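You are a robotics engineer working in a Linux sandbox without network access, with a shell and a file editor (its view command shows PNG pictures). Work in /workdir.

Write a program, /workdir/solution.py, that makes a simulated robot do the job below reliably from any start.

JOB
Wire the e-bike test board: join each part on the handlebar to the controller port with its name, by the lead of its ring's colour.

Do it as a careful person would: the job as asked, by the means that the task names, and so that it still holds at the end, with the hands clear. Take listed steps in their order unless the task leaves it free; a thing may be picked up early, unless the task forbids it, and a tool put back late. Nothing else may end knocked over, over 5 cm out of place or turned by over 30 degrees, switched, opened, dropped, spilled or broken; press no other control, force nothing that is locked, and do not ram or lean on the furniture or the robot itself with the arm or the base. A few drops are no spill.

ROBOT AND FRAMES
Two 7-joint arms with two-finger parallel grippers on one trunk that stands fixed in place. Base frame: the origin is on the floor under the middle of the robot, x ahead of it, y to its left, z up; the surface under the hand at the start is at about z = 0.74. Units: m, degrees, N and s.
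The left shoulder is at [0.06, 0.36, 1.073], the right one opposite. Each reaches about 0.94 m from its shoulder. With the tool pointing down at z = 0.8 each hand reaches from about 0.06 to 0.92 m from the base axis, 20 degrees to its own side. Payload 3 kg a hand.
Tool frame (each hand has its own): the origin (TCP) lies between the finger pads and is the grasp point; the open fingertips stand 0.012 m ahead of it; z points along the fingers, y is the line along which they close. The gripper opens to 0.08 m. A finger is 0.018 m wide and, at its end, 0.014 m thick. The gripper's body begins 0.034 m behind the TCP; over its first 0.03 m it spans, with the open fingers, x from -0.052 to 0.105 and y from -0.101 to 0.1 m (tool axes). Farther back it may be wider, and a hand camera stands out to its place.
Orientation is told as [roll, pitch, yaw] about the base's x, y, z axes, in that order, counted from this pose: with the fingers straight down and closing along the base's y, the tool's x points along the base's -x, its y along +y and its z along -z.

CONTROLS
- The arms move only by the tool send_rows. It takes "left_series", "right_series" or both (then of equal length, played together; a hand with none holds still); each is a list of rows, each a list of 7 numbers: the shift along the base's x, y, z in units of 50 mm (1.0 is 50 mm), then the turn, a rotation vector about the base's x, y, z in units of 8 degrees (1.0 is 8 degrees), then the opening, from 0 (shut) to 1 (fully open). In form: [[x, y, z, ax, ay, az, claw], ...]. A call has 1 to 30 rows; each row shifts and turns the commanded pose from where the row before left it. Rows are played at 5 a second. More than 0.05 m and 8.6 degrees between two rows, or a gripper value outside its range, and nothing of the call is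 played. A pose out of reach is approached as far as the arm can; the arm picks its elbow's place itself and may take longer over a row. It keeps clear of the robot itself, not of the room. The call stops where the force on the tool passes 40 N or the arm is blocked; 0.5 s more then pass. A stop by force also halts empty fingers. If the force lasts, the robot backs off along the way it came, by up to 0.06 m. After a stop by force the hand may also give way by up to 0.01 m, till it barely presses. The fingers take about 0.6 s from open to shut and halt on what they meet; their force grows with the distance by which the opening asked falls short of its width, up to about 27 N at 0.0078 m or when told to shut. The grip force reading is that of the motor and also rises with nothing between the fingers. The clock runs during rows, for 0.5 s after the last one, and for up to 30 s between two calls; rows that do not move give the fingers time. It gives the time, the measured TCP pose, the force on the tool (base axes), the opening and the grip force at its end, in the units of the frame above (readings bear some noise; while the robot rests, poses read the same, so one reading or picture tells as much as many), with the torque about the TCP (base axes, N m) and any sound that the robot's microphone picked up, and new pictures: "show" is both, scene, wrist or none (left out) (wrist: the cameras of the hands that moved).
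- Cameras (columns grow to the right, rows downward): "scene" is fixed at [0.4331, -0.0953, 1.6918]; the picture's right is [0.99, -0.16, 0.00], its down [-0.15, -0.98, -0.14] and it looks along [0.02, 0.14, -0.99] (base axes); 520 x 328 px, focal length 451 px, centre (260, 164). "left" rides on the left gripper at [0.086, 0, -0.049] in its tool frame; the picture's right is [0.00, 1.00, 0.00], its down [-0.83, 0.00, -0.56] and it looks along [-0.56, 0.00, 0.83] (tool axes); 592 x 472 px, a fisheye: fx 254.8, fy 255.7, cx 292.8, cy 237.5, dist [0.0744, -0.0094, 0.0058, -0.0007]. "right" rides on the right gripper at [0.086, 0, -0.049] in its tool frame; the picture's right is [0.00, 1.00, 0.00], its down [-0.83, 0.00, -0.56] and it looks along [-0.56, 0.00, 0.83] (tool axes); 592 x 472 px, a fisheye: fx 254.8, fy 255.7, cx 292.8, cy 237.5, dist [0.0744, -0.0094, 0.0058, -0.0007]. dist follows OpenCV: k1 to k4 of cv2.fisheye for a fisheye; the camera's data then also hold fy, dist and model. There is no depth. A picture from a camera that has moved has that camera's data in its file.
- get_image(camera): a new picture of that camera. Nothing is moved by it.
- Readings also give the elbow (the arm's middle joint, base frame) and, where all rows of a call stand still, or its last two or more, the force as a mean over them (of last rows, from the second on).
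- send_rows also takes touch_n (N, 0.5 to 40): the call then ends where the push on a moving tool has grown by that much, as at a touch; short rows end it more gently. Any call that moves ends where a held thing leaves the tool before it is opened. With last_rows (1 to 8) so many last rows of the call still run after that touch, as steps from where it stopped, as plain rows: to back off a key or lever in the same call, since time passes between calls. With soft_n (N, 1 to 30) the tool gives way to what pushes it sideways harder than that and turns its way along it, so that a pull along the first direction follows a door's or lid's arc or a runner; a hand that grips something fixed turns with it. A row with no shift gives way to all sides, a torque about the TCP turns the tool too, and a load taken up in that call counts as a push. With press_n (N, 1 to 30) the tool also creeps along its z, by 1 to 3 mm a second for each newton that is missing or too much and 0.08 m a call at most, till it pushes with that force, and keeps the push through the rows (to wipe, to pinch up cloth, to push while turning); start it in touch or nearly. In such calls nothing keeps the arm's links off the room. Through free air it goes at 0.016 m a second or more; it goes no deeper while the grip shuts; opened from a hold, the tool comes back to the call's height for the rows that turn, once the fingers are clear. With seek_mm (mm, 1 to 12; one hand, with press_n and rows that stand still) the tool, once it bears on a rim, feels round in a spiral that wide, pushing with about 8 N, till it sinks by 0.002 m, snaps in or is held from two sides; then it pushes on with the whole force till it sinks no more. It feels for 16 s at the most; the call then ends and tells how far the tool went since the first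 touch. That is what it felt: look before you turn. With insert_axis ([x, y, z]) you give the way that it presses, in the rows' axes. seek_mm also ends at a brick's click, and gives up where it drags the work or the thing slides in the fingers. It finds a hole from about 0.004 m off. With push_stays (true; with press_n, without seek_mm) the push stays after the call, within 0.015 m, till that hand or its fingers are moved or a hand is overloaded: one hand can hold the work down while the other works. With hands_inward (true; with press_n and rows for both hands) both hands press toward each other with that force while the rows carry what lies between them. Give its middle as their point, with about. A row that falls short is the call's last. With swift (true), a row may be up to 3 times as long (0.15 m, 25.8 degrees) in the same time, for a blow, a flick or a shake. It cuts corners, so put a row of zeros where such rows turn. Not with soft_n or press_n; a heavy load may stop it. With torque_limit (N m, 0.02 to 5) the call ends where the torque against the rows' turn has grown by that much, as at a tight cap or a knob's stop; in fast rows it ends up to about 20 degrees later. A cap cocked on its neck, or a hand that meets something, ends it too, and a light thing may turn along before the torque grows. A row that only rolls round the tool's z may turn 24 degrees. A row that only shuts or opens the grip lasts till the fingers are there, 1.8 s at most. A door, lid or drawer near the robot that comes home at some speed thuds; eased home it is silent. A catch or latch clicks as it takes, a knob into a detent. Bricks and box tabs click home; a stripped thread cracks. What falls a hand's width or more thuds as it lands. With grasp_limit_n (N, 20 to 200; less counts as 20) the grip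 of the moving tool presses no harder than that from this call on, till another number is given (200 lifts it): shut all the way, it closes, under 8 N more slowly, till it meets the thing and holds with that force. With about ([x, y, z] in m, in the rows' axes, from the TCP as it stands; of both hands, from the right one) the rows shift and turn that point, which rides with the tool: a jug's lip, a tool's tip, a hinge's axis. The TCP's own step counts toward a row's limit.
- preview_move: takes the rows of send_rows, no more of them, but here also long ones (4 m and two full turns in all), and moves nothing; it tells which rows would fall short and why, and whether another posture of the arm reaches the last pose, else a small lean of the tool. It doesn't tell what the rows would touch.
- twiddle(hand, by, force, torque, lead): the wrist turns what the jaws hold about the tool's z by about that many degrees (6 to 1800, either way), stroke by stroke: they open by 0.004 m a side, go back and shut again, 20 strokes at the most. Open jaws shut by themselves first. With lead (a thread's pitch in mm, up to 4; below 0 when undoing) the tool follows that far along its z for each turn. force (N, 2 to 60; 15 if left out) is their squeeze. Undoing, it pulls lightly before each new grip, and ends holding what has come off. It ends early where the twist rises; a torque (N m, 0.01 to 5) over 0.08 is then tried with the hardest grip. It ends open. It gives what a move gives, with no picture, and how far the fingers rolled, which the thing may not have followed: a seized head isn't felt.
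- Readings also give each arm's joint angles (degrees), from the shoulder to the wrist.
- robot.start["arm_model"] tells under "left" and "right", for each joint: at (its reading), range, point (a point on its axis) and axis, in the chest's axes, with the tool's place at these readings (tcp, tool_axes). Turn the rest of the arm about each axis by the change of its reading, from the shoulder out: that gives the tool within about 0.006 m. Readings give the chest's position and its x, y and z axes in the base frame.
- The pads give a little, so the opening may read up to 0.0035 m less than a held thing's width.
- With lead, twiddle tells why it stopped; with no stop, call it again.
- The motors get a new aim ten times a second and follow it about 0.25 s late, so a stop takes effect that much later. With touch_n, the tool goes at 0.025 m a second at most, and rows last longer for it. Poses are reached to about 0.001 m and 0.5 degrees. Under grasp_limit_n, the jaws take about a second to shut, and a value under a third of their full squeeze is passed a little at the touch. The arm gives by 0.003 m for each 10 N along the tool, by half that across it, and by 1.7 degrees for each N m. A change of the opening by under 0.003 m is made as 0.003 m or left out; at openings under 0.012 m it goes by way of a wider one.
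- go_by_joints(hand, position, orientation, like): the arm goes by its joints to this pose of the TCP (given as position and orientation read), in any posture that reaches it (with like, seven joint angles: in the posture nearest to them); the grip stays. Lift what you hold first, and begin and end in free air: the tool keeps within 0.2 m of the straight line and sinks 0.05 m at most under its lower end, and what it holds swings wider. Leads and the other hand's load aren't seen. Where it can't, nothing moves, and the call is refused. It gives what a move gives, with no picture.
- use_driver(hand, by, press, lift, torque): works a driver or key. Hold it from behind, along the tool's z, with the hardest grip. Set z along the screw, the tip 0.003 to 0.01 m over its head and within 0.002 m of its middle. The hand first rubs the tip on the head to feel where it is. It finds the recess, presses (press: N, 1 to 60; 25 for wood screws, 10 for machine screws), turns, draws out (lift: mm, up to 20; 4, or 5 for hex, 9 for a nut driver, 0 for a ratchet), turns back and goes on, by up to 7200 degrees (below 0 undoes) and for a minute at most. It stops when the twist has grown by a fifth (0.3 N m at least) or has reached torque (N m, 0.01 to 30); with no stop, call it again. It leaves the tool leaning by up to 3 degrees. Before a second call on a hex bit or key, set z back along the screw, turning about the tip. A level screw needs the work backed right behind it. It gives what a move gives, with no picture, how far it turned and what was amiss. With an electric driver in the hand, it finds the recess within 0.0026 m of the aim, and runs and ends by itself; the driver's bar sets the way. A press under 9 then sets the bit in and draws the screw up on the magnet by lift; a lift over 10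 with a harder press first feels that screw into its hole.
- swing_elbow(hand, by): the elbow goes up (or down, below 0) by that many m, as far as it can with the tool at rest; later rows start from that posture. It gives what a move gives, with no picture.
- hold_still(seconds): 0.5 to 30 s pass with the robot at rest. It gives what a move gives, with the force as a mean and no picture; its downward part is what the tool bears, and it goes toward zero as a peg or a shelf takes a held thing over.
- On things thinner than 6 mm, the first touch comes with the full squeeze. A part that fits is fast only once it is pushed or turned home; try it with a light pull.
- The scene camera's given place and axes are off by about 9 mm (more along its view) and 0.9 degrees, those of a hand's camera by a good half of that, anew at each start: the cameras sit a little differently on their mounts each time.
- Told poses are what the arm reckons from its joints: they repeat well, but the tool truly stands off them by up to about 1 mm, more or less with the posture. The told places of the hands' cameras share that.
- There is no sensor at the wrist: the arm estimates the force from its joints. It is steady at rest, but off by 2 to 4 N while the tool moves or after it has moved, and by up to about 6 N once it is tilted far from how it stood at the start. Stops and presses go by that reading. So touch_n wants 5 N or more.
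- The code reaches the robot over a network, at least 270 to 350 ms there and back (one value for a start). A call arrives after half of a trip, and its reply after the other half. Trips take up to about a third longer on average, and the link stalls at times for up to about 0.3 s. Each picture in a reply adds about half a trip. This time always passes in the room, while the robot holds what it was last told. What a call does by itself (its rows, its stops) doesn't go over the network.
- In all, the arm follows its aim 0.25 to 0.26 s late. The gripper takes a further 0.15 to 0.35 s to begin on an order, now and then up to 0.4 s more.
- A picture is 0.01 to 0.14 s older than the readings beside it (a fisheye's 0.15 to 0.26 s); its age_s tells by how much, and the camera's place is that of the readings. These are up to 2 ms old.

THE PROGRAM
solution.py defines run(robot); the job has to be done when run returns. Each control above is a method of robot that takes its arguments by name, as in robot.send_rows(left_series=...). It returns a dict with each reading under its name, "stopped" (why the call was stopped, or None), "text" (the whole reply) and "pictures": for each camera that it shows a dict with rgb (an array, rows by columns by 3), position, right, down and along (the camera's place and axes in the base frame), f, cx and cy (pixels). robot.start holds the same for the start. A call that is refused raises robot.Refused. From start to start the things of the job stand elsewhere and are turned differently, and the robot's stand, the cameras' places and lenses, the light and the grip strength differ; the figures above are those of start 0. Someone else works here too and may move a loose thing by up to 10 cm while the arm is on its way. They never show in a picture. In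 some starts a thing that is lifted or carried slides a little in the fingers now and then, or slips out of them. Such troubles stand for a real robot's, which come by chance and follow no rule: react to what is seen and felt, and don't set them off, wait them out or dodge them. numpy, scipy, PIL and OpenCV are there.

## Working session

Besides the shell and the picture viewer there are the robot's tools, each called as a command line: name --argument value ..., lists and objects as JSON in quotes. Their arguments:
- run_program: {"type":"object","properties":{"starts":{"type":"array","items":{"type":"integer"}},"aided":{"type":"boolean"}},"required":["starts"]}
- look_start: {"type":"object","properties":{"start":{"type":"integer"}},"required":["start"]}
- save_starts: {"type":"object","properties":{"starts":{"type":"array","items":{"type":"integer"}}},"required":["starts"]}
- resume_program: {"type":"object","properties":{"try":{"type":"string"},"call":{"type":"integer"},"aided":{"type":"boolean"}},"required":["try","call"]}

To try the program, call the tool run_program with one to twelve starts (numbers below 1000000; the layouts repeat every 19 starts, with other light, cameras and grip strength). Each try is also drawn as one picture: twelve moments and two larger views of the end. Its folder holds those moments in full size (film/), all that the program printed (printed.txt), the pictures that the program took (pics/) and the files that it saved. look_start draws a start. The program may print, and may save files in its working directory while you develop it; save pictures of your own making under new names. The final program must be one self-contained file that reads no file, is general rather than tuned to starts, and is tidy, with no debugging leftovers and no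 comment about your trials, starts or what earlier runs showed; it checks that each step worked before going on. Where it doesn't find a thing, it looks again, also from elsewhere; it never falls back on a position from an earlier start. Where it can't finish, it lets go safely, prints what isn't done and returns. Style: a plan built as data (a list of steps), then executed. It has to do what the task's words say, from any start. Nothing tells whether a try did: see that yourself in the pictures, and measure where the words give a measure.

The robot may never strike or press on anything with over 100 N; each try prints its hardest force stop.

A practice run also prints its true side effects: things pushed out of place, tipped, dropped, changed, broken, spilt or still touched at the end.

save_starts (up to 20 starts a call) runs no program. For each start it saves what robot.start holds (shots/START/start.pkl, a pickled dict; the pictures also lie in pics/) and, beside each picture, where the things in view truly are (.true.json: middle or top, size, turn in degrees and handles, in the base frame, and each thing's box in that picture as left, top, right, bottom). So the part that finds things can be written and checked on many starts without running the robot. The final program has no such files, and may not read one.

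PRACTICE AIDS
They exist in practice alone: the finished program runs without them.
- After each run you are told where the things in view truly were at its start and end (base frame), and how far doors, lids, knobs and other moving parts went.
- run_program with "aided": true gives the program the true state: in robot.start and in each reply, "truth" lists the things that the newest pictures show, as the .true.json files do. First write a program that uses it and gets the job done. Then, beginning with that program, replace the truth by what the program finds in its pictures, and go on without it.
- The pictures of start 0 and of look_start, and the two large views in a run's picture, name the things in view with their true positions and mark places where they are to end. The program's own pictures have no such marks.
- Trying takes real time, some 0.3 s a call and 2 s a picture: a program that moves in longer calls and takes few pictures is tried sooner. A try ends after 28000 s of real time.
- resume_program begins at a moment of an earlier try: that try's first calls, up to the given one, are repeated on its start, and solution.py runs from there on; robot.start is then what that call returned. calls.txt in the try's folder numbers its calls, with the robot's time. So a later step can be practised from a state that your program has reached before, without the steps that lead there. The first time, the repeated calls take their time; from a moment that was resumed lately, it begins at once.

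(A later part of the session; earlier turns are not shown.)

```bash
cd /workdir; cat src/p4_leads.py
```

```text
# ------------------------------------------------------------------------------------------------ leads

BODY_HALF, BODY_RADIUS, BOOT_LENGTH, PIN_LENGTH = 0.014, 0.0065, 0.010, 0.010


def box_corners(low, high):
    return np.array([[x, y, z] for x in (low[0], high[0]) for y in (low[1], high[1]) for z in (low[2], high[2])])


def finger_boxes(width):
    """The pads and the fingers behind them, as (low, high) corners in the tool frame."""
    inner = width / 2
    right = [((-0.009, inner, -0.012), (0.009, inner + 0.014, 0.012)),
             ((-0.010, inner + 0.004, -0.022), (0.010, inner + 0.021, -0.012)),
             ((-0.011, inner + 0.008, -0.036), (0.011, inner + 0.027, -0.022))]
    return right + [((low[0], -high[1], low[2]), (high[0], -low[1], high[2])) for low, high in right]


class Look(View):
    """A hand camera's view with its pixels sorted: the leads' colours, black, and what the hand itself hides."""

    def __init__(self, picture, frame, mount, palette, tcp, axes, width):
        super().__init__(picture, frame, mount)
        self.covers, self.black = palette.classify(self.rgb)
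        self.coloured = np.sum(self.covers, 0)
        hidden = (ndimage.maximum_filter(self.rgb.max(2), 9) < 14).astype(np.uint8)
        palm = [((-0.03, y, -0.07), (0.03, y + 0.02, -0.033)) for y in np.arange(-0.11, 0.1, 0.02)]
        for box in finger_boxes(width) + palm:
            outline = cv2.convexHull(self.project(tcp + box_corners(*box) @ axes.T).round().astype(np.int32))
            cv2.fillConvexPoly(hidden, outline, 1)
        self.hidden = hidden.astype(bool)


@dataclass
class Plug:
    lead: int
    centre: np.ndarray
    heading: float
    pitch: float = 0.0
    score: float = 0.0

    @property
    def axis(self):
        return direction(self.heading, self.pitch)

    def section(self, *rings):
        """Points on circles round the axis, each given as (distance ahead of the centre, radius)."""
        side = direction(self.heading + 90)
        angles = np.arange(12)[:, None] * (math.pi / 6)
        circle = np.cos(angles) * side + np.sin(angles) * np.cross(self.axis, side)
        return np.vstack([self.centre + ahead * self.axis + radius * circle for ahead, radius in rings])

    def body(self):
        return self.section((-BODY_HALF, BODY_RADIUS + 0.0003), (BODY_HALF, BODY_RADIUS + 0.0003))

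    def boot(self):
        return self.section((-BODY_HALF, 0.005), (-BODY_HALF - BOOT_LENGTH, 0.003))

    def surface(self, cable=0.0):
        """Points all over the pin, the body, the boot and a length of cable."""
        profile = [(-0.024 - cable, 0.0025), (-0.024, 0.003), (-0.0141, 0.005), (-0.014, BODY_RADIUS),
                   (0.014, BODY_RADIUS), (0.0141, 0.0027), (0.024, 0.0027)]
        places = np.arange(profile[0][0], 0.0241, 0.002)
        return self.section(*zip(places, np.interp(places, *zip(*profile))))

    def cable(self):
        return self.section((-BODY_HALF - BOOT_LENGTH, 0.0026), (-BODY_HALF - BOOT_LENGTH - 0.016, 0.0055))


def outline_distance(corners, pixels):
    """How far pixels lie outside (above zero) the convex outline of some corners."""
    hull = cv2.convexHull(corners.astype(np.float32), returnPoints=False)[:, 0]
    edges = corners[np.roll(hull, -1)] - corners[hull]
    normals = np.c_[edges[:, 1], -edges[:, 0]] / np.maximum(np.linalg.norm(edges, axis=1), 1e-9)[:, None]
    return (normals @ pixels.T - (normals * corners[hull]).sum(1)[:, None]).max(0)


class Patch:
    """The pixels of one look round a plug, for comparing them with its silhouette."""

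    def __init__(self, look, plug, margin):
        self.look = look
        self.scale = look.focal[0] / np.linalg.norm(plug.centre - look.position)
        reach = BODY_HALF + BOOT_LENGTH
        corners = look.project(plug.section((-reach, BODY_RADIUS), (reach, BODY_RADIUS)))
        low = np.maximum(corners.min(0) - margin * self.scale, 0).astype(int)
        high = np.minimum(corners.max(0) + margin * self.scale, look.black.shape[::-1]).astype(int)
        stride = max(1, round(self.scale * 0.0006))
        pixels = np.mgrid[low[0]:max(low[0], high[0]):stride, low[1]:max(low[1], high[1]):stride].reshape(2, -1).T
        pixels = pixels[outline_distance(corners, pixels) < margin * self.scale]
        at = (pixels[:, 1], pixels[:, 0])
        self.pixels, self.cover, self.black = pixels.astype(float), look.covers[plug.lead][at], look.black[at]
        self.weight = (1 - look.coloured[at] + self.cover) * np.maximum(~look.hidden[at], self.cover)
        self.softness = 0.45 + 0.00015 * self.scale
        self.unit = stride / (self.scale * 0.001)

    def silhouettes(self, plug):
        """How much of each pixel the body, the boot and the first bit of cable cover."""
        body, boot, cable = (0.5 - 0.5 * np.tanh(outline_distance(self.look.project(part), self.pixels) / (2 * self.softness))
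                             for part in (plug.body(), plug.boot(), plug.cable()))
        if plug.axis @ (plug.centre - BODY_HALF * plug.axis - self.look.position) > 0:
            return body * (1 - boot) * (1 - cable), boot * (1 - cable), cable
        return body, boot * (1 - body), cable * (1 - boot) * (1 - body)

    def residuals(self, plug):
        body, boot, cable = self.silhouettes(plug)
        colour = body + cable * self.cover - self.cover
        return (np.stack([colour, 0.8 * boot * (1 - self.black)]) * self.weight * math.sqrt(self.unit)).ravel()

    def evidence(self, plug):
        """Sums of (agreement, area) for the body being coloured, its surroundings not, and the boot being black."""
        body, boot, cable = self.silhouettes(plug)
        near = abs(outline_distance(self.look.project(plug.body()), self.pixels) / self.scale - 0.004) < 0.0018
        areas = np.stack([body > 0.7, near & (boot + cable < 0.15), boot > 0.6]) * self.weight * self.unit ** 2
        return np.c_[(areas * [self.cover, 1 - self.cover, self.black]).sum(1), areas.sum(1)]


def fit_plug(looks, start, spread=(0.01, 0.01, 0.01, 30.0, 15.0), margin=0.006):
    """Refine a plug's pose on its silhouettes.

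    `spread` tells how far the pose may plausibly be from `start`: along the plug, sideways, up, in heading and pitch.
    """
    patches = [patch for patch in (Patch(look, start, margin) for look in looks) if len(patch.pixels) > 30]
    if not patches:
        return Plug(start.lead, start.centre, start.heading, start.pitch)
    side = direction(start.heading + 90)
    basis = np.array([start.axis, side, np.cross(start.axis, side)])
    steps = np.array([0.001, 0.001, 0.001, 3.0, 3.0])

    def posed(x):
        x = x * steps
        return Plug(start.lead, start.centre + x[:3] @ basis, start.heading + x[3], start.pitch + x[4])

    def residuals(x):
        return np.concatenate([patch.residuals(posed(x)) for patch in patches] + [1.5 * x * steps / spread])

    x, now, damping = np.zeros(5), residuals(np.zeros(5)), 1.0
    for _ in range(14):
        slope = np.stack([(residuals(x + 0.15 * nudge) - now) / 0.15 for nudge in np.eye(5)], 1)
        change = -np.linalg.solve(slope.T @ slope + damping * np.eye(5), slope.T @ now)
        tries = [(residuals(x + stride * change), stride) for stride in (1.0, 2.5)]
        after, stride = min(tries, key=lambda t: t[0] @ t[0])
        if after @ after < now @ now:
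            x, now = x + stride * change, after
        else:
            damping *= 8
        if np.abs(change).max() < 0.03:
            break
    plug = posed(x)
    plug.score = plug_score(patches, plug)
    return plug


def plug_score(patches, plug):
    """Near 1 where the pictures show a plug in this pose; low for a bare cable."""
    agreement, area = sum(patch.evidence(plug) for patch in patches).T
    body, around, _ = agreement / (area + 5.0)
    return body + around - 1 - 0.5 * (area[2] - agreement[2]) / (area[2] + 5.0)


def carve(looks, lead_count):
    """For each lead the points that all looks agree to be of its colour, and how thick it appears there."""
    step = 0.003
    voxels = np.mgrid[-0.33:0.5:step, -0.29:0.048:step, 0.002:0.125:step].reshape(3, -1).T.astype(np.float32)
    possible = np.full(len(voxels), 2 ** lead_count - 1, np.uint8)
    sightings = []
    for look in looks:
        masks = [(cover > 0.5).astype(np.uint8) for cover in look.covers]
        seen = sum(cv2.dilate(mask, np.ones((3, 3))) << lead for lead, mask in enumerate(masks))
        allowed = np.where(look.hidden | (look.coloured > 0.5), 255, seen).astype(np.uint8)
        pixels = look.project(voxels).round().astype(np.int32) + 1
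        at = (pixels[:, 1].clip(0, seen.shape[0] + 1), pixels[:, 0].clip(0, seen.shape[1] + 1))
        possible &= np.pad(allowed, 1, constant_values=255)[at]
        keep = possible > 0
        voxels, possible = voxels[keep], possible[keep]
        sightings.append((look, masks, np.pad(seen, 1)))
    clouds = []
    for lead in range(lead_count):
        points = voxels[possible >> lead & 1 > 0]
        votes, radii = np.zeros(len(points)), np.zeros(len(points))
        for look, masks, seen in sightings:
            pixels = look.project(points).round().astype(np.int32) + 1
            at = (pixels[:, 1].clip(0, seen.shape[0] - 1), pixels[:, 0].clip(0, seen.shape[1] - 1))
            votes += seen[at] >> lead & 1
            depth = np.pad(cv2.distanceTransform(masks[lead], cv2.DIST_L2, 5), 1)[at]
            radii += depth * np.linalg.norm(points - look.position, axis=1) / look.focal[0]
        sure = votes >= np.where((points[:, 2] > 0.016) & (radii < 0.0045 * votes), len(looks), len(looks) - 1)
        sure &= (points[:, 1] < 0.02) | (points[:, 2] < RINGS[0, 2] - 0.014)
        clouds.append((points[sure].astype(float), radii[sure] / votes[sure]))
    return clouds


def on_table(looks, plug):
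    """A plug that seems to lie about flat, or to reach into the table, is fitted again as lying on it."""
    underside = plug.body()[:, 2].min()
    if underside > 0.0025 or (underside > -0.0015 and abs(plug.pitch) > 6):
        return plug
    flat = fit_plug(looks, Plug(plug.lead, np.r_[plug.centre[:2], BODY_RADIUS], plug.heading),
                    spread=(0.01, 0.01, 0.0002, 30.0, 0.5))
    return Plug(flat.lead, np.r_[flat.centre[:2], BODY_RADIUS], flat.heading, 0.0, flat.score)


def find_plugs(looks, lead, points, radii, wanted):
    """Up to `wanted` plugs of a lead, found by fitting the thickest places of its cloud."""
    plugs, open_ = [], radii > 0.0038
    for _ in range(wanted + 3):
        if len(plugs) == wanted or not open_.any():
            break
        peak = points[np.argmax(radii * open_)]
        lump = open_ & (np.linalg.norm(points - peak, axis=1) < 0.026)
        open_ &= ~lump
        weights = (radii[lump] - 0.0035) ** 2
        centre = np.average(points[lump], 0, weights)
        patches = [Patch(look, Plug(lead, centre, 0.0), 0.02) for look in looks]
        patches = [patch for patch in patches if len(patch.pixels)]
        guesses = [Plug(lead, centre, heading, pitch) for heading in range(-180, 180, 20)
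                   for pitch in ((0,) if centre[2] < 0.022 else (0, -45))]
        guess = max(guesses, key=lambda plug: plug_score(patches, plug))
        fits = [on_table(looks, fit_plug(looks, plug))
                for plug in (guess, Plug(lead, centre, guess.heading + 180, -guess.pitch))]
        plug = on_table(looks, fit_plug(looks, max(fits, key=lambda plug: plug.score)))
        if plug.score > 0.45 and all(np.linalg.norm(plug.centre - other.centre) > 0.012 for other in plugs):
            plug.heading = wrap(plug.heading)
            plugs.append(plug)
    return plugs
```

```bash
cd /workdir; cat src/p6_bench.py
```

```text
# ------------------------------------------------------------------------------------------------ steps

SEATS = MARKS - BODY_HALF * N
TRAVEL_HEIGHT = 0.2
RELEASE_OPENING = 0.02
PLUG_WIDTHS = (0.0105, 0.0128)
ON_THE_RIM = 0.008

ASIDE_POSES = [(0.25, 0.6, 1.1, 0, 0), (0.3, -0.6, 1.1, 0, 0)]
OVERVIEW_POSES = [(0.0, -0.09, 0.2, 90, 30), (0.06, -0.13, 0.22, 95, 30), (-0.06, -0.11, 0.18, 85, 35)]
READINGS = [[(-0.10, -0.04, 0.14, 70, 30), (0.0, -0.03, 0.125, 90, 32), (0.10, -0.04, 0.14, 110, 30)],
            [(0.07, -0.03, 0.13, 100, 35), (0.0, -0.05, 0.14, 90, 38), (-0.07, -0.03, 0.13, 80, 35)]]
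SURVEYS = [[(0.27, -0.05, 0.21, 90, -18), (0.10, -0.15, 0.19, 90, 0), (-0.08, -0.03, 0.22, 90, -18)],
           [(0.36, -0.14, 0.22, 90, 0), (0.20, -0.03, 0.21, 90, -22), (0.02, -0.17, 0.22, 90, -8)],
           [(0.12, -0.04, 0.21, 90, -22), (-0.04, -0.18, 0.20, 90, -5), (-0.2, -0.04, 0.21, 90, -20)]]


def tilt_for(socket):
    """How far the hand leans on a plug so that it keeps off what stands above the socket."""
    return 20.0 if socket < len(PORTS) else 28.0


def has_room(socket, hold):
    """Whether a plug is held well enough, and at a lean that the hand has room for at a socket."""
    least = 6.0 if socket < len(PORTS) else 17.5
    return least <= hold.tilt <= tilt_for(socket) + 10 and hold.below < tip_depth(hold.tilt) - 0.0015


class Bench:
    """The right arm at the board, what it has found out, and the steps it can take."""

    def __init__(self, robot):
        self.robot = robot
        self.arm = Arm(robot, "right")
        self.mount = np.zeros(6)
        self.pictures = []
        self.palette = None
        self.sockets = []
        self.snapped = set()
        self.seated = set()
        self.pressed = set()
        self.depths = {}
        self.columns = {}
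        self.misses = []
        self.scene = None
        self.scene_is_fresh = False
        self.grasp = None
        self.hold = None
        self.way_out = []

    # Moving and looking.

    def travel(self, pose):
        """Go to a pose with the empty hand, over the top of everything."""
        pose = self.arm.within_reach(pose)
        over = self.arm.within_reach(raised(pose, TRAVEL_HEIGHT))
        return self.arm.move(raised(self.arm.pose, TRAVEL_HEIGHT), over, pose)

    def carry(self, *poses, speed=0.16, turn=38.0):
        """Go through poses with a plug in the fingers. A pose that the arm falls a little short of will do."""
        arm = self.arm
        poses = [arm.within_reach(pose) for pose in poses]
        arrived = arm.move(*poses, speed=speed, turn=turn)
        if not (arrived or arm.reply["stopped"]):
            nearest = np.argmin([np.linalg.norm(pose[:3] - arm.pose[:3]) for pose in poses])
            arrived = arm.move(*poses[nearest:], speed=speed / 2) or np.linalg.norm(poses[-1][:3] - arm.pose[:3]) < 0.01
        if arm.width < PLUG_WIDTHS[0]:
            raise Trouble("the plug slipped out of the fingers")
        if not arrived:
            raise Trouble("the hand was held up on its way")

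    def look(self):
        arm = self.arm
        return Look(arm.picture(), arm.frame, self.mount, self.palette, arm.pose[:3], arm.axes, arm.width)

    def calibrate(self, marks, *reaches):
        for reach in reaches:
            self.arm.frame, self.mount, agreeing = calibrate(self.pictures, self.arm.frame, self.mount, marks, reach)
        return agreeing

    def loose_ends(self, lead):
        return [socket for socket in self.sockets[lead] if socket not in self.seated]

    def anchor(self, lead):
        """Where the lead is already plugged in, or None."""
        return next((SEATS[socket] for socket in self.sockets[lead] if socket in self.seated), None)

    def has_crept(self, socket):
        """Whether a seated plug looks less deep than it did just after it was pushed in."""
        depths = self.depths.get(socket)
        return bool(depths) and depths[0] - depths[-1] > 0.0012

    def home(self, socket, hold):
        """The tool pose at which a held plug is seated, corrected by where the earlier ones went home."""
        return shifted(hold.pose(SEATS[socket], FACING), np.median(self.misses, 0) if self.misses else 0.0)

    def clear_column(self, socket, lead):
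        """How far beside a socket the hand meets the fewest cables on its way down."""
        u, n, z = (np.vstack(self.scene.without([lead]).clouds) - MARKS[socket]).T
        u = u[(n > -0.07) & (n < -0.005) & (z > 0.012)]
        return min(span(0.06, 0.005), key=lambda aside: ramp(abs(u - aside), 0.028, 0.012).sum() + 500 * abs(aside))

    def way_in(self, socket, hold, aside):
        """Poses down a column beside a socket, and across to a little before and above it."""
        before = shifted(self.home(socket, hold), 0.018 * Z - 0.024 * N)
        column = shifted(before, aside * U)
        return [raised(shifted(column, 0.027 * Z - 0.01 * N), 0.13), shifted(column, 0.022 * Z), column, before]

    # Steps that only look.

    def find_board(self):
        """Find the board in the scene camera's picture, with first one arm out of the way and then both."""
        for arm, pose in zip((Arm(self.robot, "left"), self.arm), ASIDE_POSES):
            arm.move(pose)
            frame = locate_board(arm.picture("scene"))
            if frame is not None:
                self.arm.frame = frame
                return
        raise Trouble("the board is not in sight")

    def find_sockets(self):
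        rough = self.arm.frame
        for pose in OVERVIEW_POSES:
            self.arm.frame, self.mount = rough, np.zeros(6)
            self.travel(pose)
            self.pictures = [self.arm.picture()]
            self.calibrate(range(len(PORTS), len(MARKS)), 0.035)
            if self.calibrate(range(len(MARKS)), 0.008) >= 6:
                return
        raise Trouble("the ports and rings were not made out")

    def read_names(self):
        """Pair each part with the port of its name, and learn the rings' colours."""
        first = len(self.pictures)
        for poses in READINGS:
            for pose in poses:
                self.arm.move(pose)
                self.pictures.append(self.arm.picture())
            self.calibrate(range(len(MARKS)), 0.008, 0.003)
            views = [View(picture, self.arm.frame, self.mount) for picture in self.pictures[first:]]
            ports, margin = match_names(views)
            note("names", ports, round(margin, 2))
            if margin > (0.1 if poses is READINGS[-1] else 0.25):
                self.palette = Palette(views)
                self.sockets = [(int(port), len(PORTS) + lead) for lead, port in enumerate(ports)]
                return
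        raise Trouble("the names could not be told apart")

    def survey(self, poses):
        """Look the table over: which plugs are seated, and where the loose ones and the cables lie."""
        arm, shots = self.arm, []
        arm.move(raised(arm.pose, TRAVEL_HEIGHT))
        arm.opening = FULL_OPENING
        arm.unwind()
        for pose in poses:
            self.travel(pose)
            shots.append((arm.picture(), arm.reading()))
        if self.scene is None:
            self.pictures += [picture for picture, _ in shots]
            self.calibrate(range(len(MARKS)), 0.008, 0.003)
        looks = [Look(picture, arm.frame, self.mount, self.palette, arm.frame.from_base(pose[:3]),
                      arm.frame.axes.T @ tool_axes(*pose[3:]), FULL_OPENING) for picture, pose in shots]
        self.scene, self.scene_is_fresh, self.seated = Scene([], []), True, set()
        for lead, (points, radii) in enumerate(carve(looks, len(RINGS))):
            for socket in self.snapped.intersection(self.sockets[lead]):
                plug = fit_plug(looks, Plug(lead, SEATS[socket], FACING), spread=(0.006, 0.001, 0.001, 2.0, 2.0))
                note("seat", lead, socket, True, plug.centre - SEATS[socket], plug.score)
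                if plug.score > 0.12 and np.linalg.norm(plug.centre - SEATS[socket]) < 0.009:
                    self.seated.add(socket)
                    if poses is SURVEYS[0]:
                        self.depths[socket].append(plug.centre[1])
                    radii = radii * (np.linalg.norm(points - SEATS[socket], axis=1) > 0.022)
                    self.scene.fixtures.append((MARKS[socket] - (0.007, 0.04, 0.007), MARKS[socket] + (0.007, 0, 0.007)))
            self.scene.clouds.append(points)
            self.scene.plugs.append(find_plugs(looks, lead, points, radii, len(self.loose_ends(lead))))
        note("scene", self.scene, arm.frame, self.mount)

    def look_over(self):
        """Survey the table; a plug that seems to have left its socket is looked at again from elsewhere."""
        for poses in SURVEYS[:2]:
            self.survey(poses)
            if self.seated == self.snapped:
                break
        self.snapped = set(self.seated)

    def find_grasp(self, lead, tilt):
        for poses in SURVEYS:
            if not self.scene_is_fresh:
                self.survey(poses)
            self.scene_is_fresh = False
            grasp = choose_grasp(self.scene, lead, tilt, self.arm)
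            if grasp and (len(self.scene.plugs[lead]) == len(self.loose_ends(lead)) or grasp.cost < 5 or poses is SURVEYS[-1]):
                return grasp
        raise Trouble("no plug of it lies where the hand can take it")

    # Steps that handle a plug.

    def pick(self, grasp):
        arm, self.grasp = self.arm, grasp
        arm.opening = grasp.opening
        if not self.travel(shifted(grasp.pose, 0.055 * Z)):
            raise Trouble("the hand did not get over the plug")
        plug = fit_plug([self.look()], grasp.plug, spread=(0.005, 0.005, 0.0003, 10.0, 1.0))
        note("hover", grasp, plug)
        moved, side = plug.centre - grasp.plug.centre, direction(grasp.pose[3] + 90)
        if plug.score < 0.35 or np.linalg.norm(moved) > 0.006:
            raise Trouble("the plug is no longer where it was seen")
        pose = shifted(grasp.pose, (moved @ side) * side)
        near = shifted(pose, 0.004 * Z)
        if arm.move(shifted(pose, 0.025 * Z), near, speed=0.025, touch_n=7):
            arm.move(shifted(pose, np.clip(near[2] - arm.pose[2], -0.0015, 0.0015) * Z), speed=0.006, touch_n=7)
        if arm.pose[2] > pose[2] + 0.0045:
            raise Trouble("a finger came down on something")
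        self.close_on(grasp.plug, PLUG_WIDTHS[1] if grasp.square else 0.03)

    def close_on(self, plug, widest):
        self.arm.grip(0.0)
        if not PLUG_WIDTHS[0] < self.arm.width < widest:
            raise Trouble("the fingers did not close on the plug alone")
        self.hold = Hold.of(plug, self.arm.pose)

    def set_down(self, spot, heading):
        """Lay the held plug on the table and let go."""
        arm = self.arm
        pose = self.hold.pose(np.r_[spot, BODY_RADIUS], heading)
        pose[3] = arm.nearest_heading(pose)
        pose = arm.within_reach(pose)
        self.carry(raised(pose, arm.pose[2]), shifted(pose, 0.025 * Z))
        arm.move(shifted(pose, 0.001 * Z), speed=0.025, touch_n=7)
        self.release()

    def release(self):
        self.hold = None
        self.arm.grip(np.clip(self.arm.width + 0.006, RELEASE_OPENING, FULL_OPENING))

    def free_spot(self, lead, spots, wish, heading):
        """Of some places for a plug, a new one near `wish` where the hand can take it and the other leads keep off."""
        others = np.vstack(self.scene.without([lead]).clouds + [np.ones((1, 3))])[:, :2]
        tilt, forward = tilt_for(self.loose_ends(lead)[0]), direction(heading)

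        def merit(spot):
            pose = grasp_pose(Plug(lead, np.r_[spot, BODY_RADIUS], heading), heading, tilt, ahead=-0.006)
            takeable = (self.arm.reaches(shifted(pose, 0.016 * forward))
                        and hand_fits(shifted(pose, 0.006 * N), 0.022, self.scene.fixtures))
            clearance = min(np.linalg.norm(others - spot - ahead * forward[:2], axis=1).min()
                            for ahead in (-0.015, 0.0, 0.015))
            is_new = np.linalg.norm(spot - self.grasp.plug.centre[:2]) > 0.01
            return takeable + 0.02 * is_new + min(clearance, 0.035) - 0.1 * np.linalg.norm((spot - wish) * (1, 2))

        return max(np.array(spots), key=merit)

    def rest_free_end(self, flip=0):
        """Lay down the free end of a lead that is plugged in at its other end."""
        anchor = self.anchor(self.hold.lead)
        reach, turn = (0.27, 0) if anchor[2] < 0.06 else (0.23, -20)
        spots = [anchor[:2] + reach * direction(angle + turn)[:2] for angle in range(-33, -14, 3)]
        self.set_down(self.free_spot(self.hold.lead, spots, spots[2], 10), 10 + flip)

    def relocate(self, grasp):
        """Move a plug that was pinched anyhow to where it can be taken squarely."""
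        lead, u = grasp.plug.lead, grasp.plug.centre[0]
        flip = 180 if abs(wrap(grasp.pose[3] - grasp.plug.heading)) > 90 else 0
        lanes = np.arange(-0.1, -0.165, -0.01)
        self.carry(*self.lift_out())
        if self.anchor(lead) is not None:
            self.rest_free_end(flip)
        elif self.scene.is_right_end(grasp.plug):
            spots = list(itertools.product(np.arange(0.24, 0.37, 0.02), lanes))
            self.set_down(self.free_spot(lead, spots, (np.clip(u + 0.05, 0.3, 0.36), -0.11), 0), flip)
        else:
            spots = list(itertools.product(np.arange(-0.21, -0.09, 0.02), lanes))
            self.set_down(self.free_spot(lead, spots, (np.clip(u - 0.03, -0.21, -0.1), -0.135), 180), 180 - flip)

    def lift_out(self):
        """The first poses after a pick: up off the table, and out to where the hand can turn freely."""
        pose = raised(self.arm.pose, self.arm.pose[2] + 0.035)
        return [pose, np.r_[pose[0], min(pose[1], -0.105), pose[2:]]]

    def take(self, lead, tilt):
        """Take a loose plug squarely and deep; one that lies awkwardly or by a cable is first moved to a better place."""
        for tries_left in (2, 1, 0):
            grasp = self.find_grasp(lead, tilt)
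            self.pick(grasp)
            is_deep = self.arm.pose[2] < grasp.pose[2] + 0.0016
            if grasp.square and (is_deep or not tries_left):
                return
            self.relocate(grasp)
        raise Trouble("its plug could not be laid so that the hand can take it squarely")

    def landing(self, port):
        """Where the hanging end is laid out from: far enough to the right for it to be dragged in."""
        for u in np.arange(MARKS[port][0] + 0.33, 0.0, -0.01):
            first = np.array([u + 0.05, -0.115, 0.34, 15, 50])
            if self.arm.reaches(first):
                return u, first

    def draw_out(self, port):
        """Pull the lead out lengthwise from among the others, till it stands on its other end."""
        *_, out = start = self.lift_out()
        u, end = self.landing(port)
        if self.scene.is_right_end(self.grasp.plug):
            self.carry(*start, (max(out[0] + 0.02, u - 0.06), (out[1] - 0.115) / 2, 0.14, 0, 30), end)
        else:
            self.carry(*start, (min(out[0], -0.24), -0.115, 0.15, 180, 30), (-0.28, -0.11, 0.38, 170, 50))
            self.carry_over(port)

    def carry_over(self, port):
        """Carry the hanging lead high over the wired ones to the landing place."""
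        _, end = self.landing(port)
        u = self.arm.pose[0]
        self.carry((u, -0.08, 0.49, min(self.arm.pose[3], 150), 50), (0.27, -0.09, 0.49, 40, 50), raised(end, 0.39), end,
                   speed=0.12)

    def lay_tail(self, port):
        """Let the other end come under the hand, lay it on the table, and drag it in to where it can stay.

        The hand goes past its column and turns to the board on its way back, so that the cable is slack by then.
        """
        u, end = self.landing(port)
        column = MARKS[port][0] + self.clear_column(port, self.hold.lead)
        self.carry(raised(end, 0.372), speed=0.03)
        self.carry((u + 0.035, -0.085, 0.366, 50, 50), (u, -0.07, 0.358, 90, 50), speed=0.04)
        self.carry((u - 0.11, -0.06, 0.34, 120, 45), (u - 0.22, -0.065, 0.27, 140, 30), (u - 0.31, -0.065, 0.18, 140, 20),
                   (min(u - 0.33, column - 0.048), -0.065, 0.15, 140, 20), speed=0.11)
        self.arm.send(self.arm.rest(5))
        self.carry((column - 0.01, -0.065, 0.13, 135, 20), speed=0.05)

    def swing_in(self):
        """Lift the free end of a lead without pulling on the end that is plugged in."""
        pose, anchor = self.arm.pose, self.anchor(self.hold.lead)
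        inward = unit((anchor - 0.08 * N - pose[:3]) * (1, 1, 0))
        low = raised(pose, pose[2] + 0.035)
        high = shifted(raised(pose, 0.15), 0.08 * inward)
        high[1] = min(high[1], -0.105)
        self.carry(low, np.r_[low[0], min(low[1], -0.105), low[2:]], high)

    def bring(self, socket):
        """Bring the held plug to a little before and above a socket."""
        self.columns[socket] = self.clear_column(socket, self.hold.lead)
        note("column", socket, self.columns[socket])
        way = self.way_in(socket, self.hold, self.columns[socket])
        self.carry(*way[:2], speed=0.1, turn=25.0)
        self.way_out = way[::-1]
        self.carry(*way[2:], speed=0.06)

    def check_hold(self, socket):
        """See whether the plug has shifted in the fingers."""
        arm = self.arm
        hold = self.hold.seen(View(arm.picture(), arm.frame, self.mount), self.palette, arm.pose)
        note("hold", self.hold, arm.pose, hold)
        self.hold = hold or self.hold
        if not (hold is None or has_room(socket, hold)):
            raise Trouble("the plug has shifted too far in the fingers")

    def push_home(self, socket, force, seek):
        """Push the held plug in, feeling for the hole first if its pin meets the rim; tells whether it snapped in."""
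        arm, home = self.arm, self.home(socket, self.hold)
        self.carry(shifted(home, -0.024 * N), shifted(home, -(PIN_LENGTH + 0.005) * N), speed=0.03)
        arm.heard = ""
        arm.push(N, 10, 2.0)
        note("touch", round(1e3 * (home[1] - arm.pose[1]), 1))
        if "snap" not in arm.heard and home[1] - arm.pose[1] > ON_THE_RIM:
            arm.push(N, force, 0.4, seek_mm=seek)
        if "snap" not in arm.heard and home[1] - arm.pose[1] <= ON_THE_RIM:
            arm.push(N, force, 1.2)
        note("seek", socket, home, arm.pose, home, arm.heard)
        return "snap" in arm.heard

    def plug_in(self, socket):
        arm = self.arm
        for force, seek in ((24, 4), (27, 7), (30, 10)):
            self.check_hold(socket)
            if self.push_home(socket, force, seek):
                self.misses.append(arm.pose[:3] - self.hold.pose(SEATS[socket], FACING)[:3])
                self.snapped.add(socket)
                self.seated.add(socket)
                self.pressed.clear()
                self.leave_seated(socket)
                return
            arm.withdraw(-0.017 * N, speed=0.03)
            self.carry(self.way_in(socket, self.hold, 0.0)[-1], speed=0.05)
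        raise Trouble("the plug did not snap in")

    def leave_seated(self, socket):
        """Let go of a plug that has just been pushed home, and go out the way the hand came in."""
        self.depths[socket] = []
        self.release()
        self.arm.withdraw(0.018 * Z - 0.008 * N, speed=0.06)
        self.arm.move(*self.way_out, speed=0.12)
        self.way_out = []

    def grip_seated(self, socket, lead, aside):
        arm, hold = self.arm, Hold(lead, 0.006, 0.0087, tilt_for(socket))
        way, home = self.way_in(socket, hold, aside), shifted(self.home(socket, hold), -0.001 * N)
        arm.opening, self.scene_is_fresh = RELEASE_OPENING, False
        if not (self.travel(way[0]) and arm.move(*way[1:], shifted(home, -0.01 * N), home, speed=0.05)):
            if arm.reply["stopped"] or np.linalg.norm(arm.pose[:3] - home[:3]) > 0.006:
                raise Trouble("the hand did not get to the seated plug")
        self.way_out = way[::-1]
        self.close_on(Plug(lead, SEATS[socket], FACING), PLUG_WIDTHS[1])

    def press_home(self, socket, lead):
        """Press a seated plug once more, in case a tug on its cable has drawn it out a little."""
        if socket in self.seated:
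            self.grip_seated(socket, lead, self.clear_column(socket, lead))
            self.arm.push(N, 20, 1.6)
            note("pressed", socket, (1e3 * (self.arm.pose - self.home(socket, self.hold))[:3]).round(1))
            self.leave_seated(socket)
        self.pressed.add(socket)

    def unplug(self, socket, lead):
        """Take a seated plug out again, by the way that its cable was led in."""
        self.grip_seated(socket, lead, self.columns[socket])
        self.snapped.discard(socket)
        self.seated.discard(socket)
        self.arm.withdraw(-0.024 * N, speed=0.02)
        self.carry_out()

    def carry_out(self):
        way, self.way_out = self.way_out, []
        self.carry(*way, raised(shifted(way[-1], -0.02 * N), 0.16), speed=0.08)

    def lay_down(self):
        """Lay the held plug where its lead stays on the table."""
        lead, pose = self.hold.lead, self.arm.pose
        if self.way_out:
            self.carry_out()
        elif pose[2] < 0.15:
            self.carry(raised(np.r_[pose[0], min(pose[1], -0.105), pose[2:]], 0.15))
        if self.anchor(lead) is not None:
            self.carry(raised(np.r_[self.arm.pose[0], -0.105, self.arm.pose[2:]], 0.15))
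            self.rest_free_end()
        else:
            self.carry_over(2)
            self.lay_tail(2)
            spots = list(itertools.product(np.arange(-0.12, -0.06, 0.01), np.arange(-0.1, -0.155, -0.01)))
            self.set_down(self.free_spot(lead, spots, (-0.08, -0.125), 175), 175)

    def let_go(self):
        """After a step has failed: lay down what is still held, and get the hand clear."""
        arm = self.arm
        self.scene_is_fresh = False
        try:
            if self.hold and arm.width > PLUG_WIDTHS[0]:
                self.lay_down()
        except (Trouble, self.robot.Refused) as trouble:
            print(f"While laying the plug down: {trouble}.")
        if arm.opening == 0.0:
            self.release()
        self.way_out = []
        arm.move(raised(arm.pose, TRAVEL_HEIGHT))


# ------------------------------------------------------------------------------------------------- plan

@dataclass
class Step:
    action: callable
    arguments: tuple = ()
    lead: int = None


LOOK_OVER = Step(Bench.look_over)
FIRST_STEPS = [Step(Bench.find_board), Step(Bench.find_sockets), Step(Bench.read_names), LOOK_OVER]
SETBACKS_PER_LEAD = 6
MOST_ROUNDS = 30


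def lead_order(bench, leads, setbacks):
    """Leads that are half done come first, then those easiest to take with the ones before them out of the way."""
    order, left = [], list(leads)

    def cost(lead):
        if bench.anchor(lead) is not None:
            return -20.0 + 10 * setbacks[lead]
        scene, port = bench.scene.without(order), bench.sockets[lead][0]
        grasp = choose_grasp(scene, lead, tilt_for(port), bench.arm)
        if grasp is None:
            return 20.0
        if not scene.is_right_end(grasp.plug):
            return -10.0 + grasp.cost + 2 * setbacks[lead]
        tail = MARKS[port] + (0.26, -0.145, -0.04)
        crowded = any((np.linalg.norm(cloud - tail, axis=1) < 0.03).any() for cloud in scene.without([lead]).clouds)
        return grasp.cost + 2 * setbacks[lead] + 6 * (RINGS[lead][0] > 0.15) + 8 * grasp.plug.centre[1] + crowded

    while left:
        order.append(min(left, key=cost))
        left.remove(order[-1])
    return order


def lead_steps(bench, lead):
    port, ring = bench.sockets[lead]
    ends = bench.loose_ends(lead)
    steps = []
    if len(ends) == 2:
        steps = [(Bench.take, lead, tilt_for(port)), (Bench.draw_out, port)]
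    else:
        grasp = choose_grasp(bench.scene, lead, tilt_for(ends[0]), bench.arm)
        if grasp is None or (ends == [port] and not grasp.square):
            steps = [(Bench.unplug, port + ring - ends[0], lead), (Bench.carry_over, port)]
    if steps:
        steps += [(Bench.lay_tail, port), (Bench.bring, port), (Bench.plug_in, port)]
    last = ring if steps else ends[0]
    steps += [(Bench.take, lead, tilt_for(last)), (Bench.swing_in,), (Bench.bring, last), (Bench.plug_in, last)]
    return [Step(action, tuple(arguments), lead) for action, *arguments in steps]


def wiring_plan(bench, setbacks):
    """The steps for all that is still to be wired, and then a last press on the plugs that may have been tugged."""
    leads = [lead for lead in range(len(RINGS)) if setbacks[lead] < SETBACKS_PER_LEAD]
    order = lead_order(bench, filter(bench.loose_ends, leads), setbacks)
    steps = [step for lead in order for step in lead_steps(bench, lead)]
    ports, rings = ([(bench.sockets[lead][end], lead) for lead in leads] for end in (0, 1))
    steps += [Step(Bench.press_home, (port, lead), lead) for port, lead in ports if bench.has_crept(port)]
    return steps + [Step(Bench.press_home, (ring, lead), lead) for ring, lead in rings if steps or ring not in bench.pressed]


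def execute(bench, plan):
    """Carry out a plan; gives the step that failed, or None."""
    for step in plan:
        try:
            note("step", step)
            step.action(bench, *step.arguments)
        except (Trouble, bench.robot.Refused) as trouble:
            subject = "the board" if step.lead is None else f"the {bench.palette.names[step.lead]} lead"
            print(f"Setback with {subject} ({step.action.__name__}): {trouble}.")
            bench.let_go()
            return step
    return None


def run(robot):
    bench = Bench(robot)
    if execute(bench, FIRST_STEPS):
        print("Not done: no lead is wired.")
        return
    setbacks = [0] * len(RINGS)
    for _ in range(MOST_ROUNDS):
        plan = wiring_plan(bench, setbacks)
        if not plan:
            break
        failed = execute(bench, plan)
        if failed:
            setbacks[failed.lead] += 1
        execute(bench, [LOOK_OVER])
    bench.arm.unwind()
    unfinished = [name for lead, name in enumerate(bench.palette.names) if bench.loose_ends(lead)]
    print(f"Not done: the leads {', '.join(unfinished)}." if unfinished else "All five leads are wired.")
```

```bash
cd /workdir; cat src/p1_base.py; cat dev.py; cat t_surv.py; cat t_surv2.py; cat src/dev_rec.py
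```

```text
"""Wire the e-bike test board with the right arm.

All geometry is in the board frame: the origin lies on the table under the controller's middle port,
u runs to the right along the board, n into the board and z up. A tool pose is (u, n, z, heading, lean):
the heading (degrees from +u) is where a held plug points, and a lean tips the fingertips that way.
"""
import itertools
import math
from dataclasses import dataclass, field

import cv2
import numpy as np
from scipy import ndimage, optimize, spatial
from scipy.spatial.transform import Rotation

U, N, Z = np.eye(3)

# The board.
TABLE_HEIGHT = 0.74
PORTS = np.array([[0.040 * i, 0.0, 0.040] for i in range(-2, 3)])
RINGS = np.array([[0.095 * i, 0.0523, 0.095] for i in range(-2, 3)])
MARKS = np.vstack([PORTS, RINGS])
FACING = 90.0

FULL_OPENING = 0.08


class Trouble(Exception):
    """A step did not work."""


def unit(vector):
    return vector / np.linalg.norm(vector, axis=-1, keepdims=True)


def wrap(degrees):
    return (degrees + 180.0) % 360.0 - 180.0


def ramp(x, zero, one):
    return np.clip((x - zero) / (one - zero), 0.0, 1.0)


def direction(heading, pitch=0.0):
    h, p = math.radians(heading), math.radians(pitch)
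    return np.array([math.cos(h) * math.cos(p), math.sin(h) * math.cos(p), math.sin(p)])


def tool_axes(heading, lean, roll=0.0):
    return Rotation.from_euler("xyz", [roll, -lean, heading], degrees=True).as_matrix() @ np.diag([-1.0, 1.0, -1.0])


def raised(pose, height):
    return np.r_[pose[:2], max(pose[2], height), pose[3:]]


def shifted(pose, shift):
    return np.r_[pose[:3] + shift, pose[3:]]


class Frame:
    """An upright frame, given by its origin and yaw in the robot's base frame."""

    def __init__(self, origin=(0.0, 0.0, 0.0), yaw=0.0):
        self.origin, self.yaw = np.array(origin, float), float(yaw)
        self.axes = Rotation.from_euler("z", yaw, degrees=True).as_matrix()

    def to_base(self, points):
        return np.asarray(points) @ self.axes.T + self.origin

    def from_base(self, points):
        return (np.asarray(points) - self.origin) @ self.axes


# ---------------------------------------------------------------------------------------------- cameras

class View:
    """A picture with its camera placed in a frame. `mount` corrects the camera's told place and axes."""

    def __init__(self, picture, frame, mount=np.zeros(6)):
        told = np.array([picture["right"], picture["down"], picture["along"]], float)
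        self.rgb = picture["rgb"]
        self.position = frame.from_base(picture["position"] + mount[:3] @ told)
        self.axes = Rotation.from_rotvec(mount[3:]).as_matrix().T @ told @ frame.axes
        self.focal = (float(picture["f"]), float(picture.get("fy", picture["f"])))
        self.centre = (float(picture["cx"]), float(picture["cy"]))
        self.fisheye = [float(k) for k in picture["dist"]] if "dist" in picture else None

    def stretch(self, angle):
        k, square = self.fisheye, angle * angle
        return 1 + square * (k[0] + square * (k[1] + square * (k[2] + square * k[3])))

    def project(self, points):
        points = np.asarray(points)
        kind = np.float32 if points.dtype == np.float32 else float
        local = (points - self.position.astype(kind)) @ self.axes.T.astype(kind)
        x, y, depth = local[..., 0], local[..., 1], local[..., 2]
        if self.fisheye:
            radius = np.maximum(np.hypot(x, y), 1e-9)
            angle = np.minimum(np.arctan2(radius, depth), 1.5)
            scale = angle * self.stretch(angle) / radius
        else:
            scale = 1 / depth
        return np.stack([self.centre[0] + self.focal[0] * scale * x, self.centre[1] + self.focal[1] * scale * y], -1)

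    def sample(self, points, image=None, outside=0):
        """The picture (or an image of its size) at a 2-D array of 3-D points."""
        pixels = self.project(points).astype(np.float32)
        return cv2.remap(self.rgb if image is None else image, pixels, None, cv2.INTER_LINEAR,
                         borderValue=(outside,) * 4)


def plane(origin, across, along, xs, ys):
    """A grid of points; its columns run over xs and its rows over ys."""
    return origin + xs[None, :, None] * across + ys[:, None, None] * along


def span(half, step):
    count = round(half / step)
    return np.arange(-count, count + 1) * step


# -------------------------------------------------------------------------------------------------- arm

class Arm:
    """One arm, moved through poses of `frame`. It keeps track of the commanded pose."""
    ROW_TIME = 0.2
    ROWS_PER_CALL = 30
    REST, REST_JOINTS = [0.66, -0.15, 1.04], [19, 15, 0, 105, 0, 58, -26]

    def __init__(self, robot, side):
        self.robot, self.side = robot, side
        self.frame = Frame()
        self.reply = robot.start
        self.opening = FULL_OPENING
        self.heard = ""
        self.aim = np.zeros(6)
        self.aim = self.reading()
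        model = robot.start["arm_model"][side]
        self.shoulder = np.array(robot.start["chest position"]) + model["point"][0]

    def reading(self):
        """The measured (x, y, z, yaw, lean, roll) in the base frame."""
        roll, pitch, yaw = self.reply[self.side + "_orientation"]
        return np.r_[self.reply[self.side + "_position"], self.aim[3] + wrap(yaw - self.aim[3]), -pitch, roll]

    @property
    def pose(self):
        now = self.reading()
        return np.r_[self.frame.from_base(now[:3]), now[3] - self.frame.yaw, now[4]]

    @property
    def axes(self):
        return self.frame.axes.T @ tool_axes(*self.reading()[3:])

    @property
    def width(self):
        return self.reply[self.side + "_gripper_width"]

    def wrist(self, pose):
        """From the shoulder to the middle of the wrist, in the base frame."""
        along = self.frame.axes @ tool_axes(*pose[3:])[:, 2]
        flange = self.frame.to_base(pose[:3]) - 0.207 * along - self.shoulder
        return flange - 0.088 * unit(flange - (flange @ along) * along)

    def middle_heading(self, pose):
        """The heading at which the last joint is about in the middle of its range."""
        x, y, _ = self.wrist(pose)
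        return math.degrees(math.atan2(y, x)) + 45.0 - self.frame.yaw

    def nearest_heading(self, pose):
        middle = self.middle_heading(pose)
        return middle + wrap(pose[3] - middle)

    def reaches(self, pose):
        return np.linalg.norm(self.wrist(pose)) < 0.7 and abs(pose[3] - self.middle_heading(pose)) < 150

    def within_reach(self, pose):
        """The pose, drawn toward the shoulder as far as needed."""
        pose = np.array(pose, float)
        while np.linalg.norm(self.wrist(pose)) > 0.7:
            pose[:2] -= 0.005 * unit((self.wrist(pose) @ self.frame.axes)[:2])
        return pose

    def is_at_aim(self):
        miss = np.abs(self.reading() - self.aim)
        return miss[:3].max() < 0.004 and miss[3:].max() < 2.5

    def play(self, rows, **options):
        self.reply = self.robot.send_rows(**{self.side + "_series": rows}, **options)
        self.heard += "".join(line for line in self.reply["text"].splitlines() if line.startswith("heard"))

    def send(self, rows, **options):
        """Play rows; tells whether the tool got to their end."""
        self.play(rows, **options)
        if not (self.reply["stopped"] or options or self.is_at_aim()):
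            self.play(self.rest(2))
        arrived = not self.reply["stopped"] and self.is_at_aim()
        if not arrived:
            self.aim = self.reading()
        return arrived

    def push(self, along, force, seconds, **options):
        """Press along a direction of the frame."""
        self.play(self.rest(round(seconds / self.ROW_TIME)), press_n=force, insert_axis=(self.frame.axes @ along).tolist(),
                  **options)
        self.aim = self.reading()

    def withdraw(self, *shifts, speed):
        """Leave a contact for free air, where the reading tells the commanded pose again."""
        pose = self.pose
        self.move(*(shifted(pose, shift) for shift in shifts), speed=speed)
        self.aim = self.reading()

    def rest(self, count):
        return [[0.0] * 6 + [self.opening / FULL_OPENING]] * count

    def grip(self, opening):
        self.opening = opening
        self.send(self.rest(3))

    def move(self, *poses, speed=0.2, turn=38.0, **options):
        """Go through the poses, easing in and out; tells whether it got to the last one."""
        knots = np.array([self.aim] + [np.r_[self.frame.to_base(p[:3]), p[3] + self.frame.yaw, p[4], 0.0]
                                       for p in poses])
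        legs = np.diff(knots, axis=0)
        times = np.maximum(np.linalg.norm(legs[:, :3], axis=1) / speed, np.linalg.norm(legs[:, 3:], axis=1) / turn)
        times = np.r_[0.0, np.cumsum(times + 1e-6)]
        pace = np.r_[0.5, np.ones(max(0, math.ceil(times[-1] / self.ROW_TIME) - 1)), 0.5]
        clock = np.r_[0.0, np.cumsum(pace)] * times[-1] / pace.sum()
        path = np.stack([np.interp(clock, times, column) for column in knots.T], 1)
        rows = []
        for here, there in zip(path, path[1:]):
            spin = Rotation.from_matrix(tool_axes(*there[3:]) @ tool_axes(*here[3:]).T).as_rotvec(degrees=True)
            rows.append(np.r_[(there[:3] - here[:3]) / 0.05, spin / 8, self.opening / FULL_OPENING].tolist())
        rows += self.rest(1)
        for first in range(0, len(rows), self.ROWS_PER_CALL):
            self.aim = path[min(first + self.ROWS_PER_CALL, len(path) - 1)]
            if not self.send(rows[first:first + self.ROWS_PER_CALL], **options):
                return False
        return True

    def unwind(self):
        """Bring the elbow back up and the joints back to their middles, in free air."""
        self.move(np.r_[self.frame.from_base(self.REST), 45.0 - self.frame.yaw, 0.0])
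        if np.abs(np.subtract(self.reply[self.side + "_joint angles"], self.REST_JOINTS)).max() > 20:
            try:
                self.reply = self.robot.go_by_joints(hand=self.side, position=self.REST, orientation=[0, 0, 45],
                                                     like=self.REST_JOINTS)
            except self.robot.Refused:
                self.reply = self.robot.swing_elbow(hand=self.side, by=0.3)
            self.aim = self.reading()

    def picture(self, camera=None):
        camera = camera or self.side
        return self.robot.get_image(camera=camera)["pictures"][camera]
import pickle,sys,time,glob
from showlog import mont
def src(*parts):
    return ''.join(open(f'/workdir/src/{p}.py').read() for p in parts)
def load(run): return pickle.load(open(f'/workdir/runs/{run}/rec.pkl','rb'))
def pics_of(calls,cam='right'):
    out=[]; last=None
    for name,kw,r,where in calls:
        if name=='get_image':
            if kw['camera']==cam: out.append(dict(r['pictures'][cam],truth=r.get('truth'),read=last,where=where))
        elif 't' in r: last=r
    return out
def look_of(G,p,f,m,pal):
    r=p['read']; o=r['right_orientation']
    return G['Look'](p,f,m,pal,f.from_base(r['right_position']),f.axes.T@G['tool_axes'](o[2],-o[1],o[0]),r['right_gripper_width'])
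def true_plugs(truth,f,name):
    return [(f.from_base(t['centre']),t['yaw']+90-f.yaw,t['tilt']-90) for t in truth if t['name']==name+' plug']
from dev import *
import numpy as np, os
from multiprocessing import Pool
G={}; exec(src('p1_base','p2_board','p3_read','p4_leads','p5_grasp'),G); globals().update({k:G[k] for k in ('Frame','View','Palette','wrap','carve','find_plugs','MARKS','N')})
names=['orange','yellow','green','blue','red']
def I(v): return '('+','.join(f'{x:.0f}' for x in v)+')'
def one(run):
    st,calls,notes=load(run); out=[]; pal=None
    for n in notes:
        if n[1]!='scene': continue
        i=n[0]; f=Frame(*n[3]); m=n[4]; ps=pics_of(calls[:i])
        if pal is None: pal=Palette([View(p,f,m) for p in ps if 'read_names' in p['where']])
        ps=ps[-3:]; looks=[look_of(G,p,f,m,pal) for p in ps]
        for lead,(pts,rad) in enumerate(carve(looks,5)):
            ts=[t for p in ps for t in true_plugs(p['truth'],f,names[lead])]
            ts=[t for k,t in enumerate(ts) if all(np.linalg.norm(t[0]-o[0])>0.004 for o in ts[:k])]
            seat=[t for t in ts if np.linalg.norm(MARKS-0.014*N-t[0],axis=1).min()<0.004]
            for t in seat: rad=rad*(np.linalg.norm(pts-t[0],axis=1)>0.022)
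            found=find_plugs(looks,lead,pts,rad,2-len(seat))
            out.append((run,i,lead,[(p.centre,p.heading,p.pitch,p.score) for p in found],[t for t in ts if not any(t is s for s in seat)],len(n[2]['plugs'][lead])))
    return out
if __name__=='__main__':
    runs=sorted(os.path.basename(p) for a in sys.argv[1:] for p in glob.glob(f'runs/{a}*'))
    rows=sum(Pool(min(8,os.cpu_count())).map(one,runs),[]); pickle.dump(rows,open('surv.pkl','wb')); seen=set(); errs=[]; miss=0
    for run,i,lead,found,ts,before in rows:
        if len(found)<before: print('fewer',run,i,names[lead])
        miss+=len([t for t in ts if t[0][2]>-0.01])-len(found)
        for c,h,p,s in found:
            t=min(ts,key=lambda t:np.linalg.norm(t[0]-c)); d=np.linalg.norm(t[0]-c)*1e3; e=abs(wrap(h-t[1])); errs.append((d,min(e,180-e),s))
            key=(run,lead,tuple((t[0]*200).round()))
            if (d>3.5 or 8<e<172 or abs(abs(p)-abs(t[2]))>8 or (e>172 and not (names[lead]=='blue' and run[-3:] in('201','202')))) and key not in seen:
                seen.add(key); print(run[4:],i,names[lead],I(np.r_[c*1e3,h,p]),'%.2f'%s,I(np.r_[t[0]*1e3,wrap(t[1]),t[2]]),'d%.0f h%.0f'%(d,e))
    errs=np.array(errs); print(len(errs),'missed',miss,errs.mean(0),np.percentile(errs,99,0),np.histogram(errs[:,2],np.arange(0.5,1.01,0.05))[0])
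from t_surv import *
import cv2
ims=[]
for run,i,lead in [('039_start98',361,4),('046_start200',231,0),('046_start210',179,3)]:
    st,calls,notes=load(run); n=[n for n in notes if n[1]=='scene' and n[0]==i][0]
    f=Frame(*n[3]); m=n[4]; ps=pics_of(calls[:i]); pal=Palette([View(p,f,m) for p in ps if 'read_names' in p['where']])
    ps=ps[-3:]; looks=[look_of(G,p,f,m,pal) for p in ps]
    pts,rad=carve(looks,5)[lead]
    orig=G['on_table']
    def spy(looks,p):
        q=orig(looks,p); print('   ',I(np.r_[p.centre*1e3,p.heading,p.pitch]),'%.2f'%p.score,'->',I(np.r_[q.centre*1e3,q.heading,q.pitch]),'%.2f'%q.score); return q
    G['on_table']=spy
    print(run,[I(np.r_[t[0]*1e3,wrap(t[1]),t[2]]) for t in G['true_plugs'](ps[0]['truth'],f,names[lead])] if 0 else [I(np.r_[t[0]*1e3,wrap(t[1]),t[2]]) for p in ps[:2] for t in true_plugs(p['truth'],f,names[lead])])
    find_plugs(looks,lead,pts,rad,2); G['on_table']=orig
    ims+=[p['rgb'][::-1,::-1] for p in ps]
cv2.imwrite('v/m.png',mont(ims,3,0.85)[:,:,::-1])


import pickle as _pickle, traceback as _tb, time as _time, dataclasses as _dc
_NOTES = []; _R = [None]
def _plain(x):
    if isinstance(x, Step): return (x.action.__name__, x.arguments, x.lead)
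    if isinstance(x, Frame): return (x.origin.copy(), x.yaw)
    if _dc.is_dataclass(x): return {k: _plain(v) for k, v in vars(x).items()}
    if isinstance(x, (list, tuple)): return [_plain(v) for v in x]
    if isinstance(x, np.ndarray): return x.copy()
    return x
def note(*a): _NOTES.append((len(_R[0].calls), *_plain(a)))
class _Rec:
    def __init__(s, robot):
        s._r = robot; s.start = dict(robot.start); s.Refused = robot.Refused; s.calls = []
        s.start.setdefault('arm_model', {'left': {'point': [[0.06, 0.36, 0]]}, 'right': {'point': [[0.06, -0.36, 0]]}})
    def __getattr__(s, name):
        f = getattr(s._r, name)
        def call(**kw):
            import inspect
            where = [fr.function for fr in inspect.stack(0)[1:7]]
            r = f(**kw)
            s.calls.append((name, kw, dict(r), where))
            return r
        return call
_real_run = run
def run(robot):
    rec = _R[0] = _Rec(robot); t0 = _time.time()
    try:
        _real_run(rec)
    except Exception:
        print(_tb.format_exc()[-400:])
    finally:
        print('real s', round(_time.time() - t0), 'cpu', round(_time.process_time()), 'sim', max([c[2].get('t', 0) for c in rec.calls] + [0]))
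        _pickle.dump((rec.start, rec.calls, _NOTES), open('rec.pkl', 'wb'))
```

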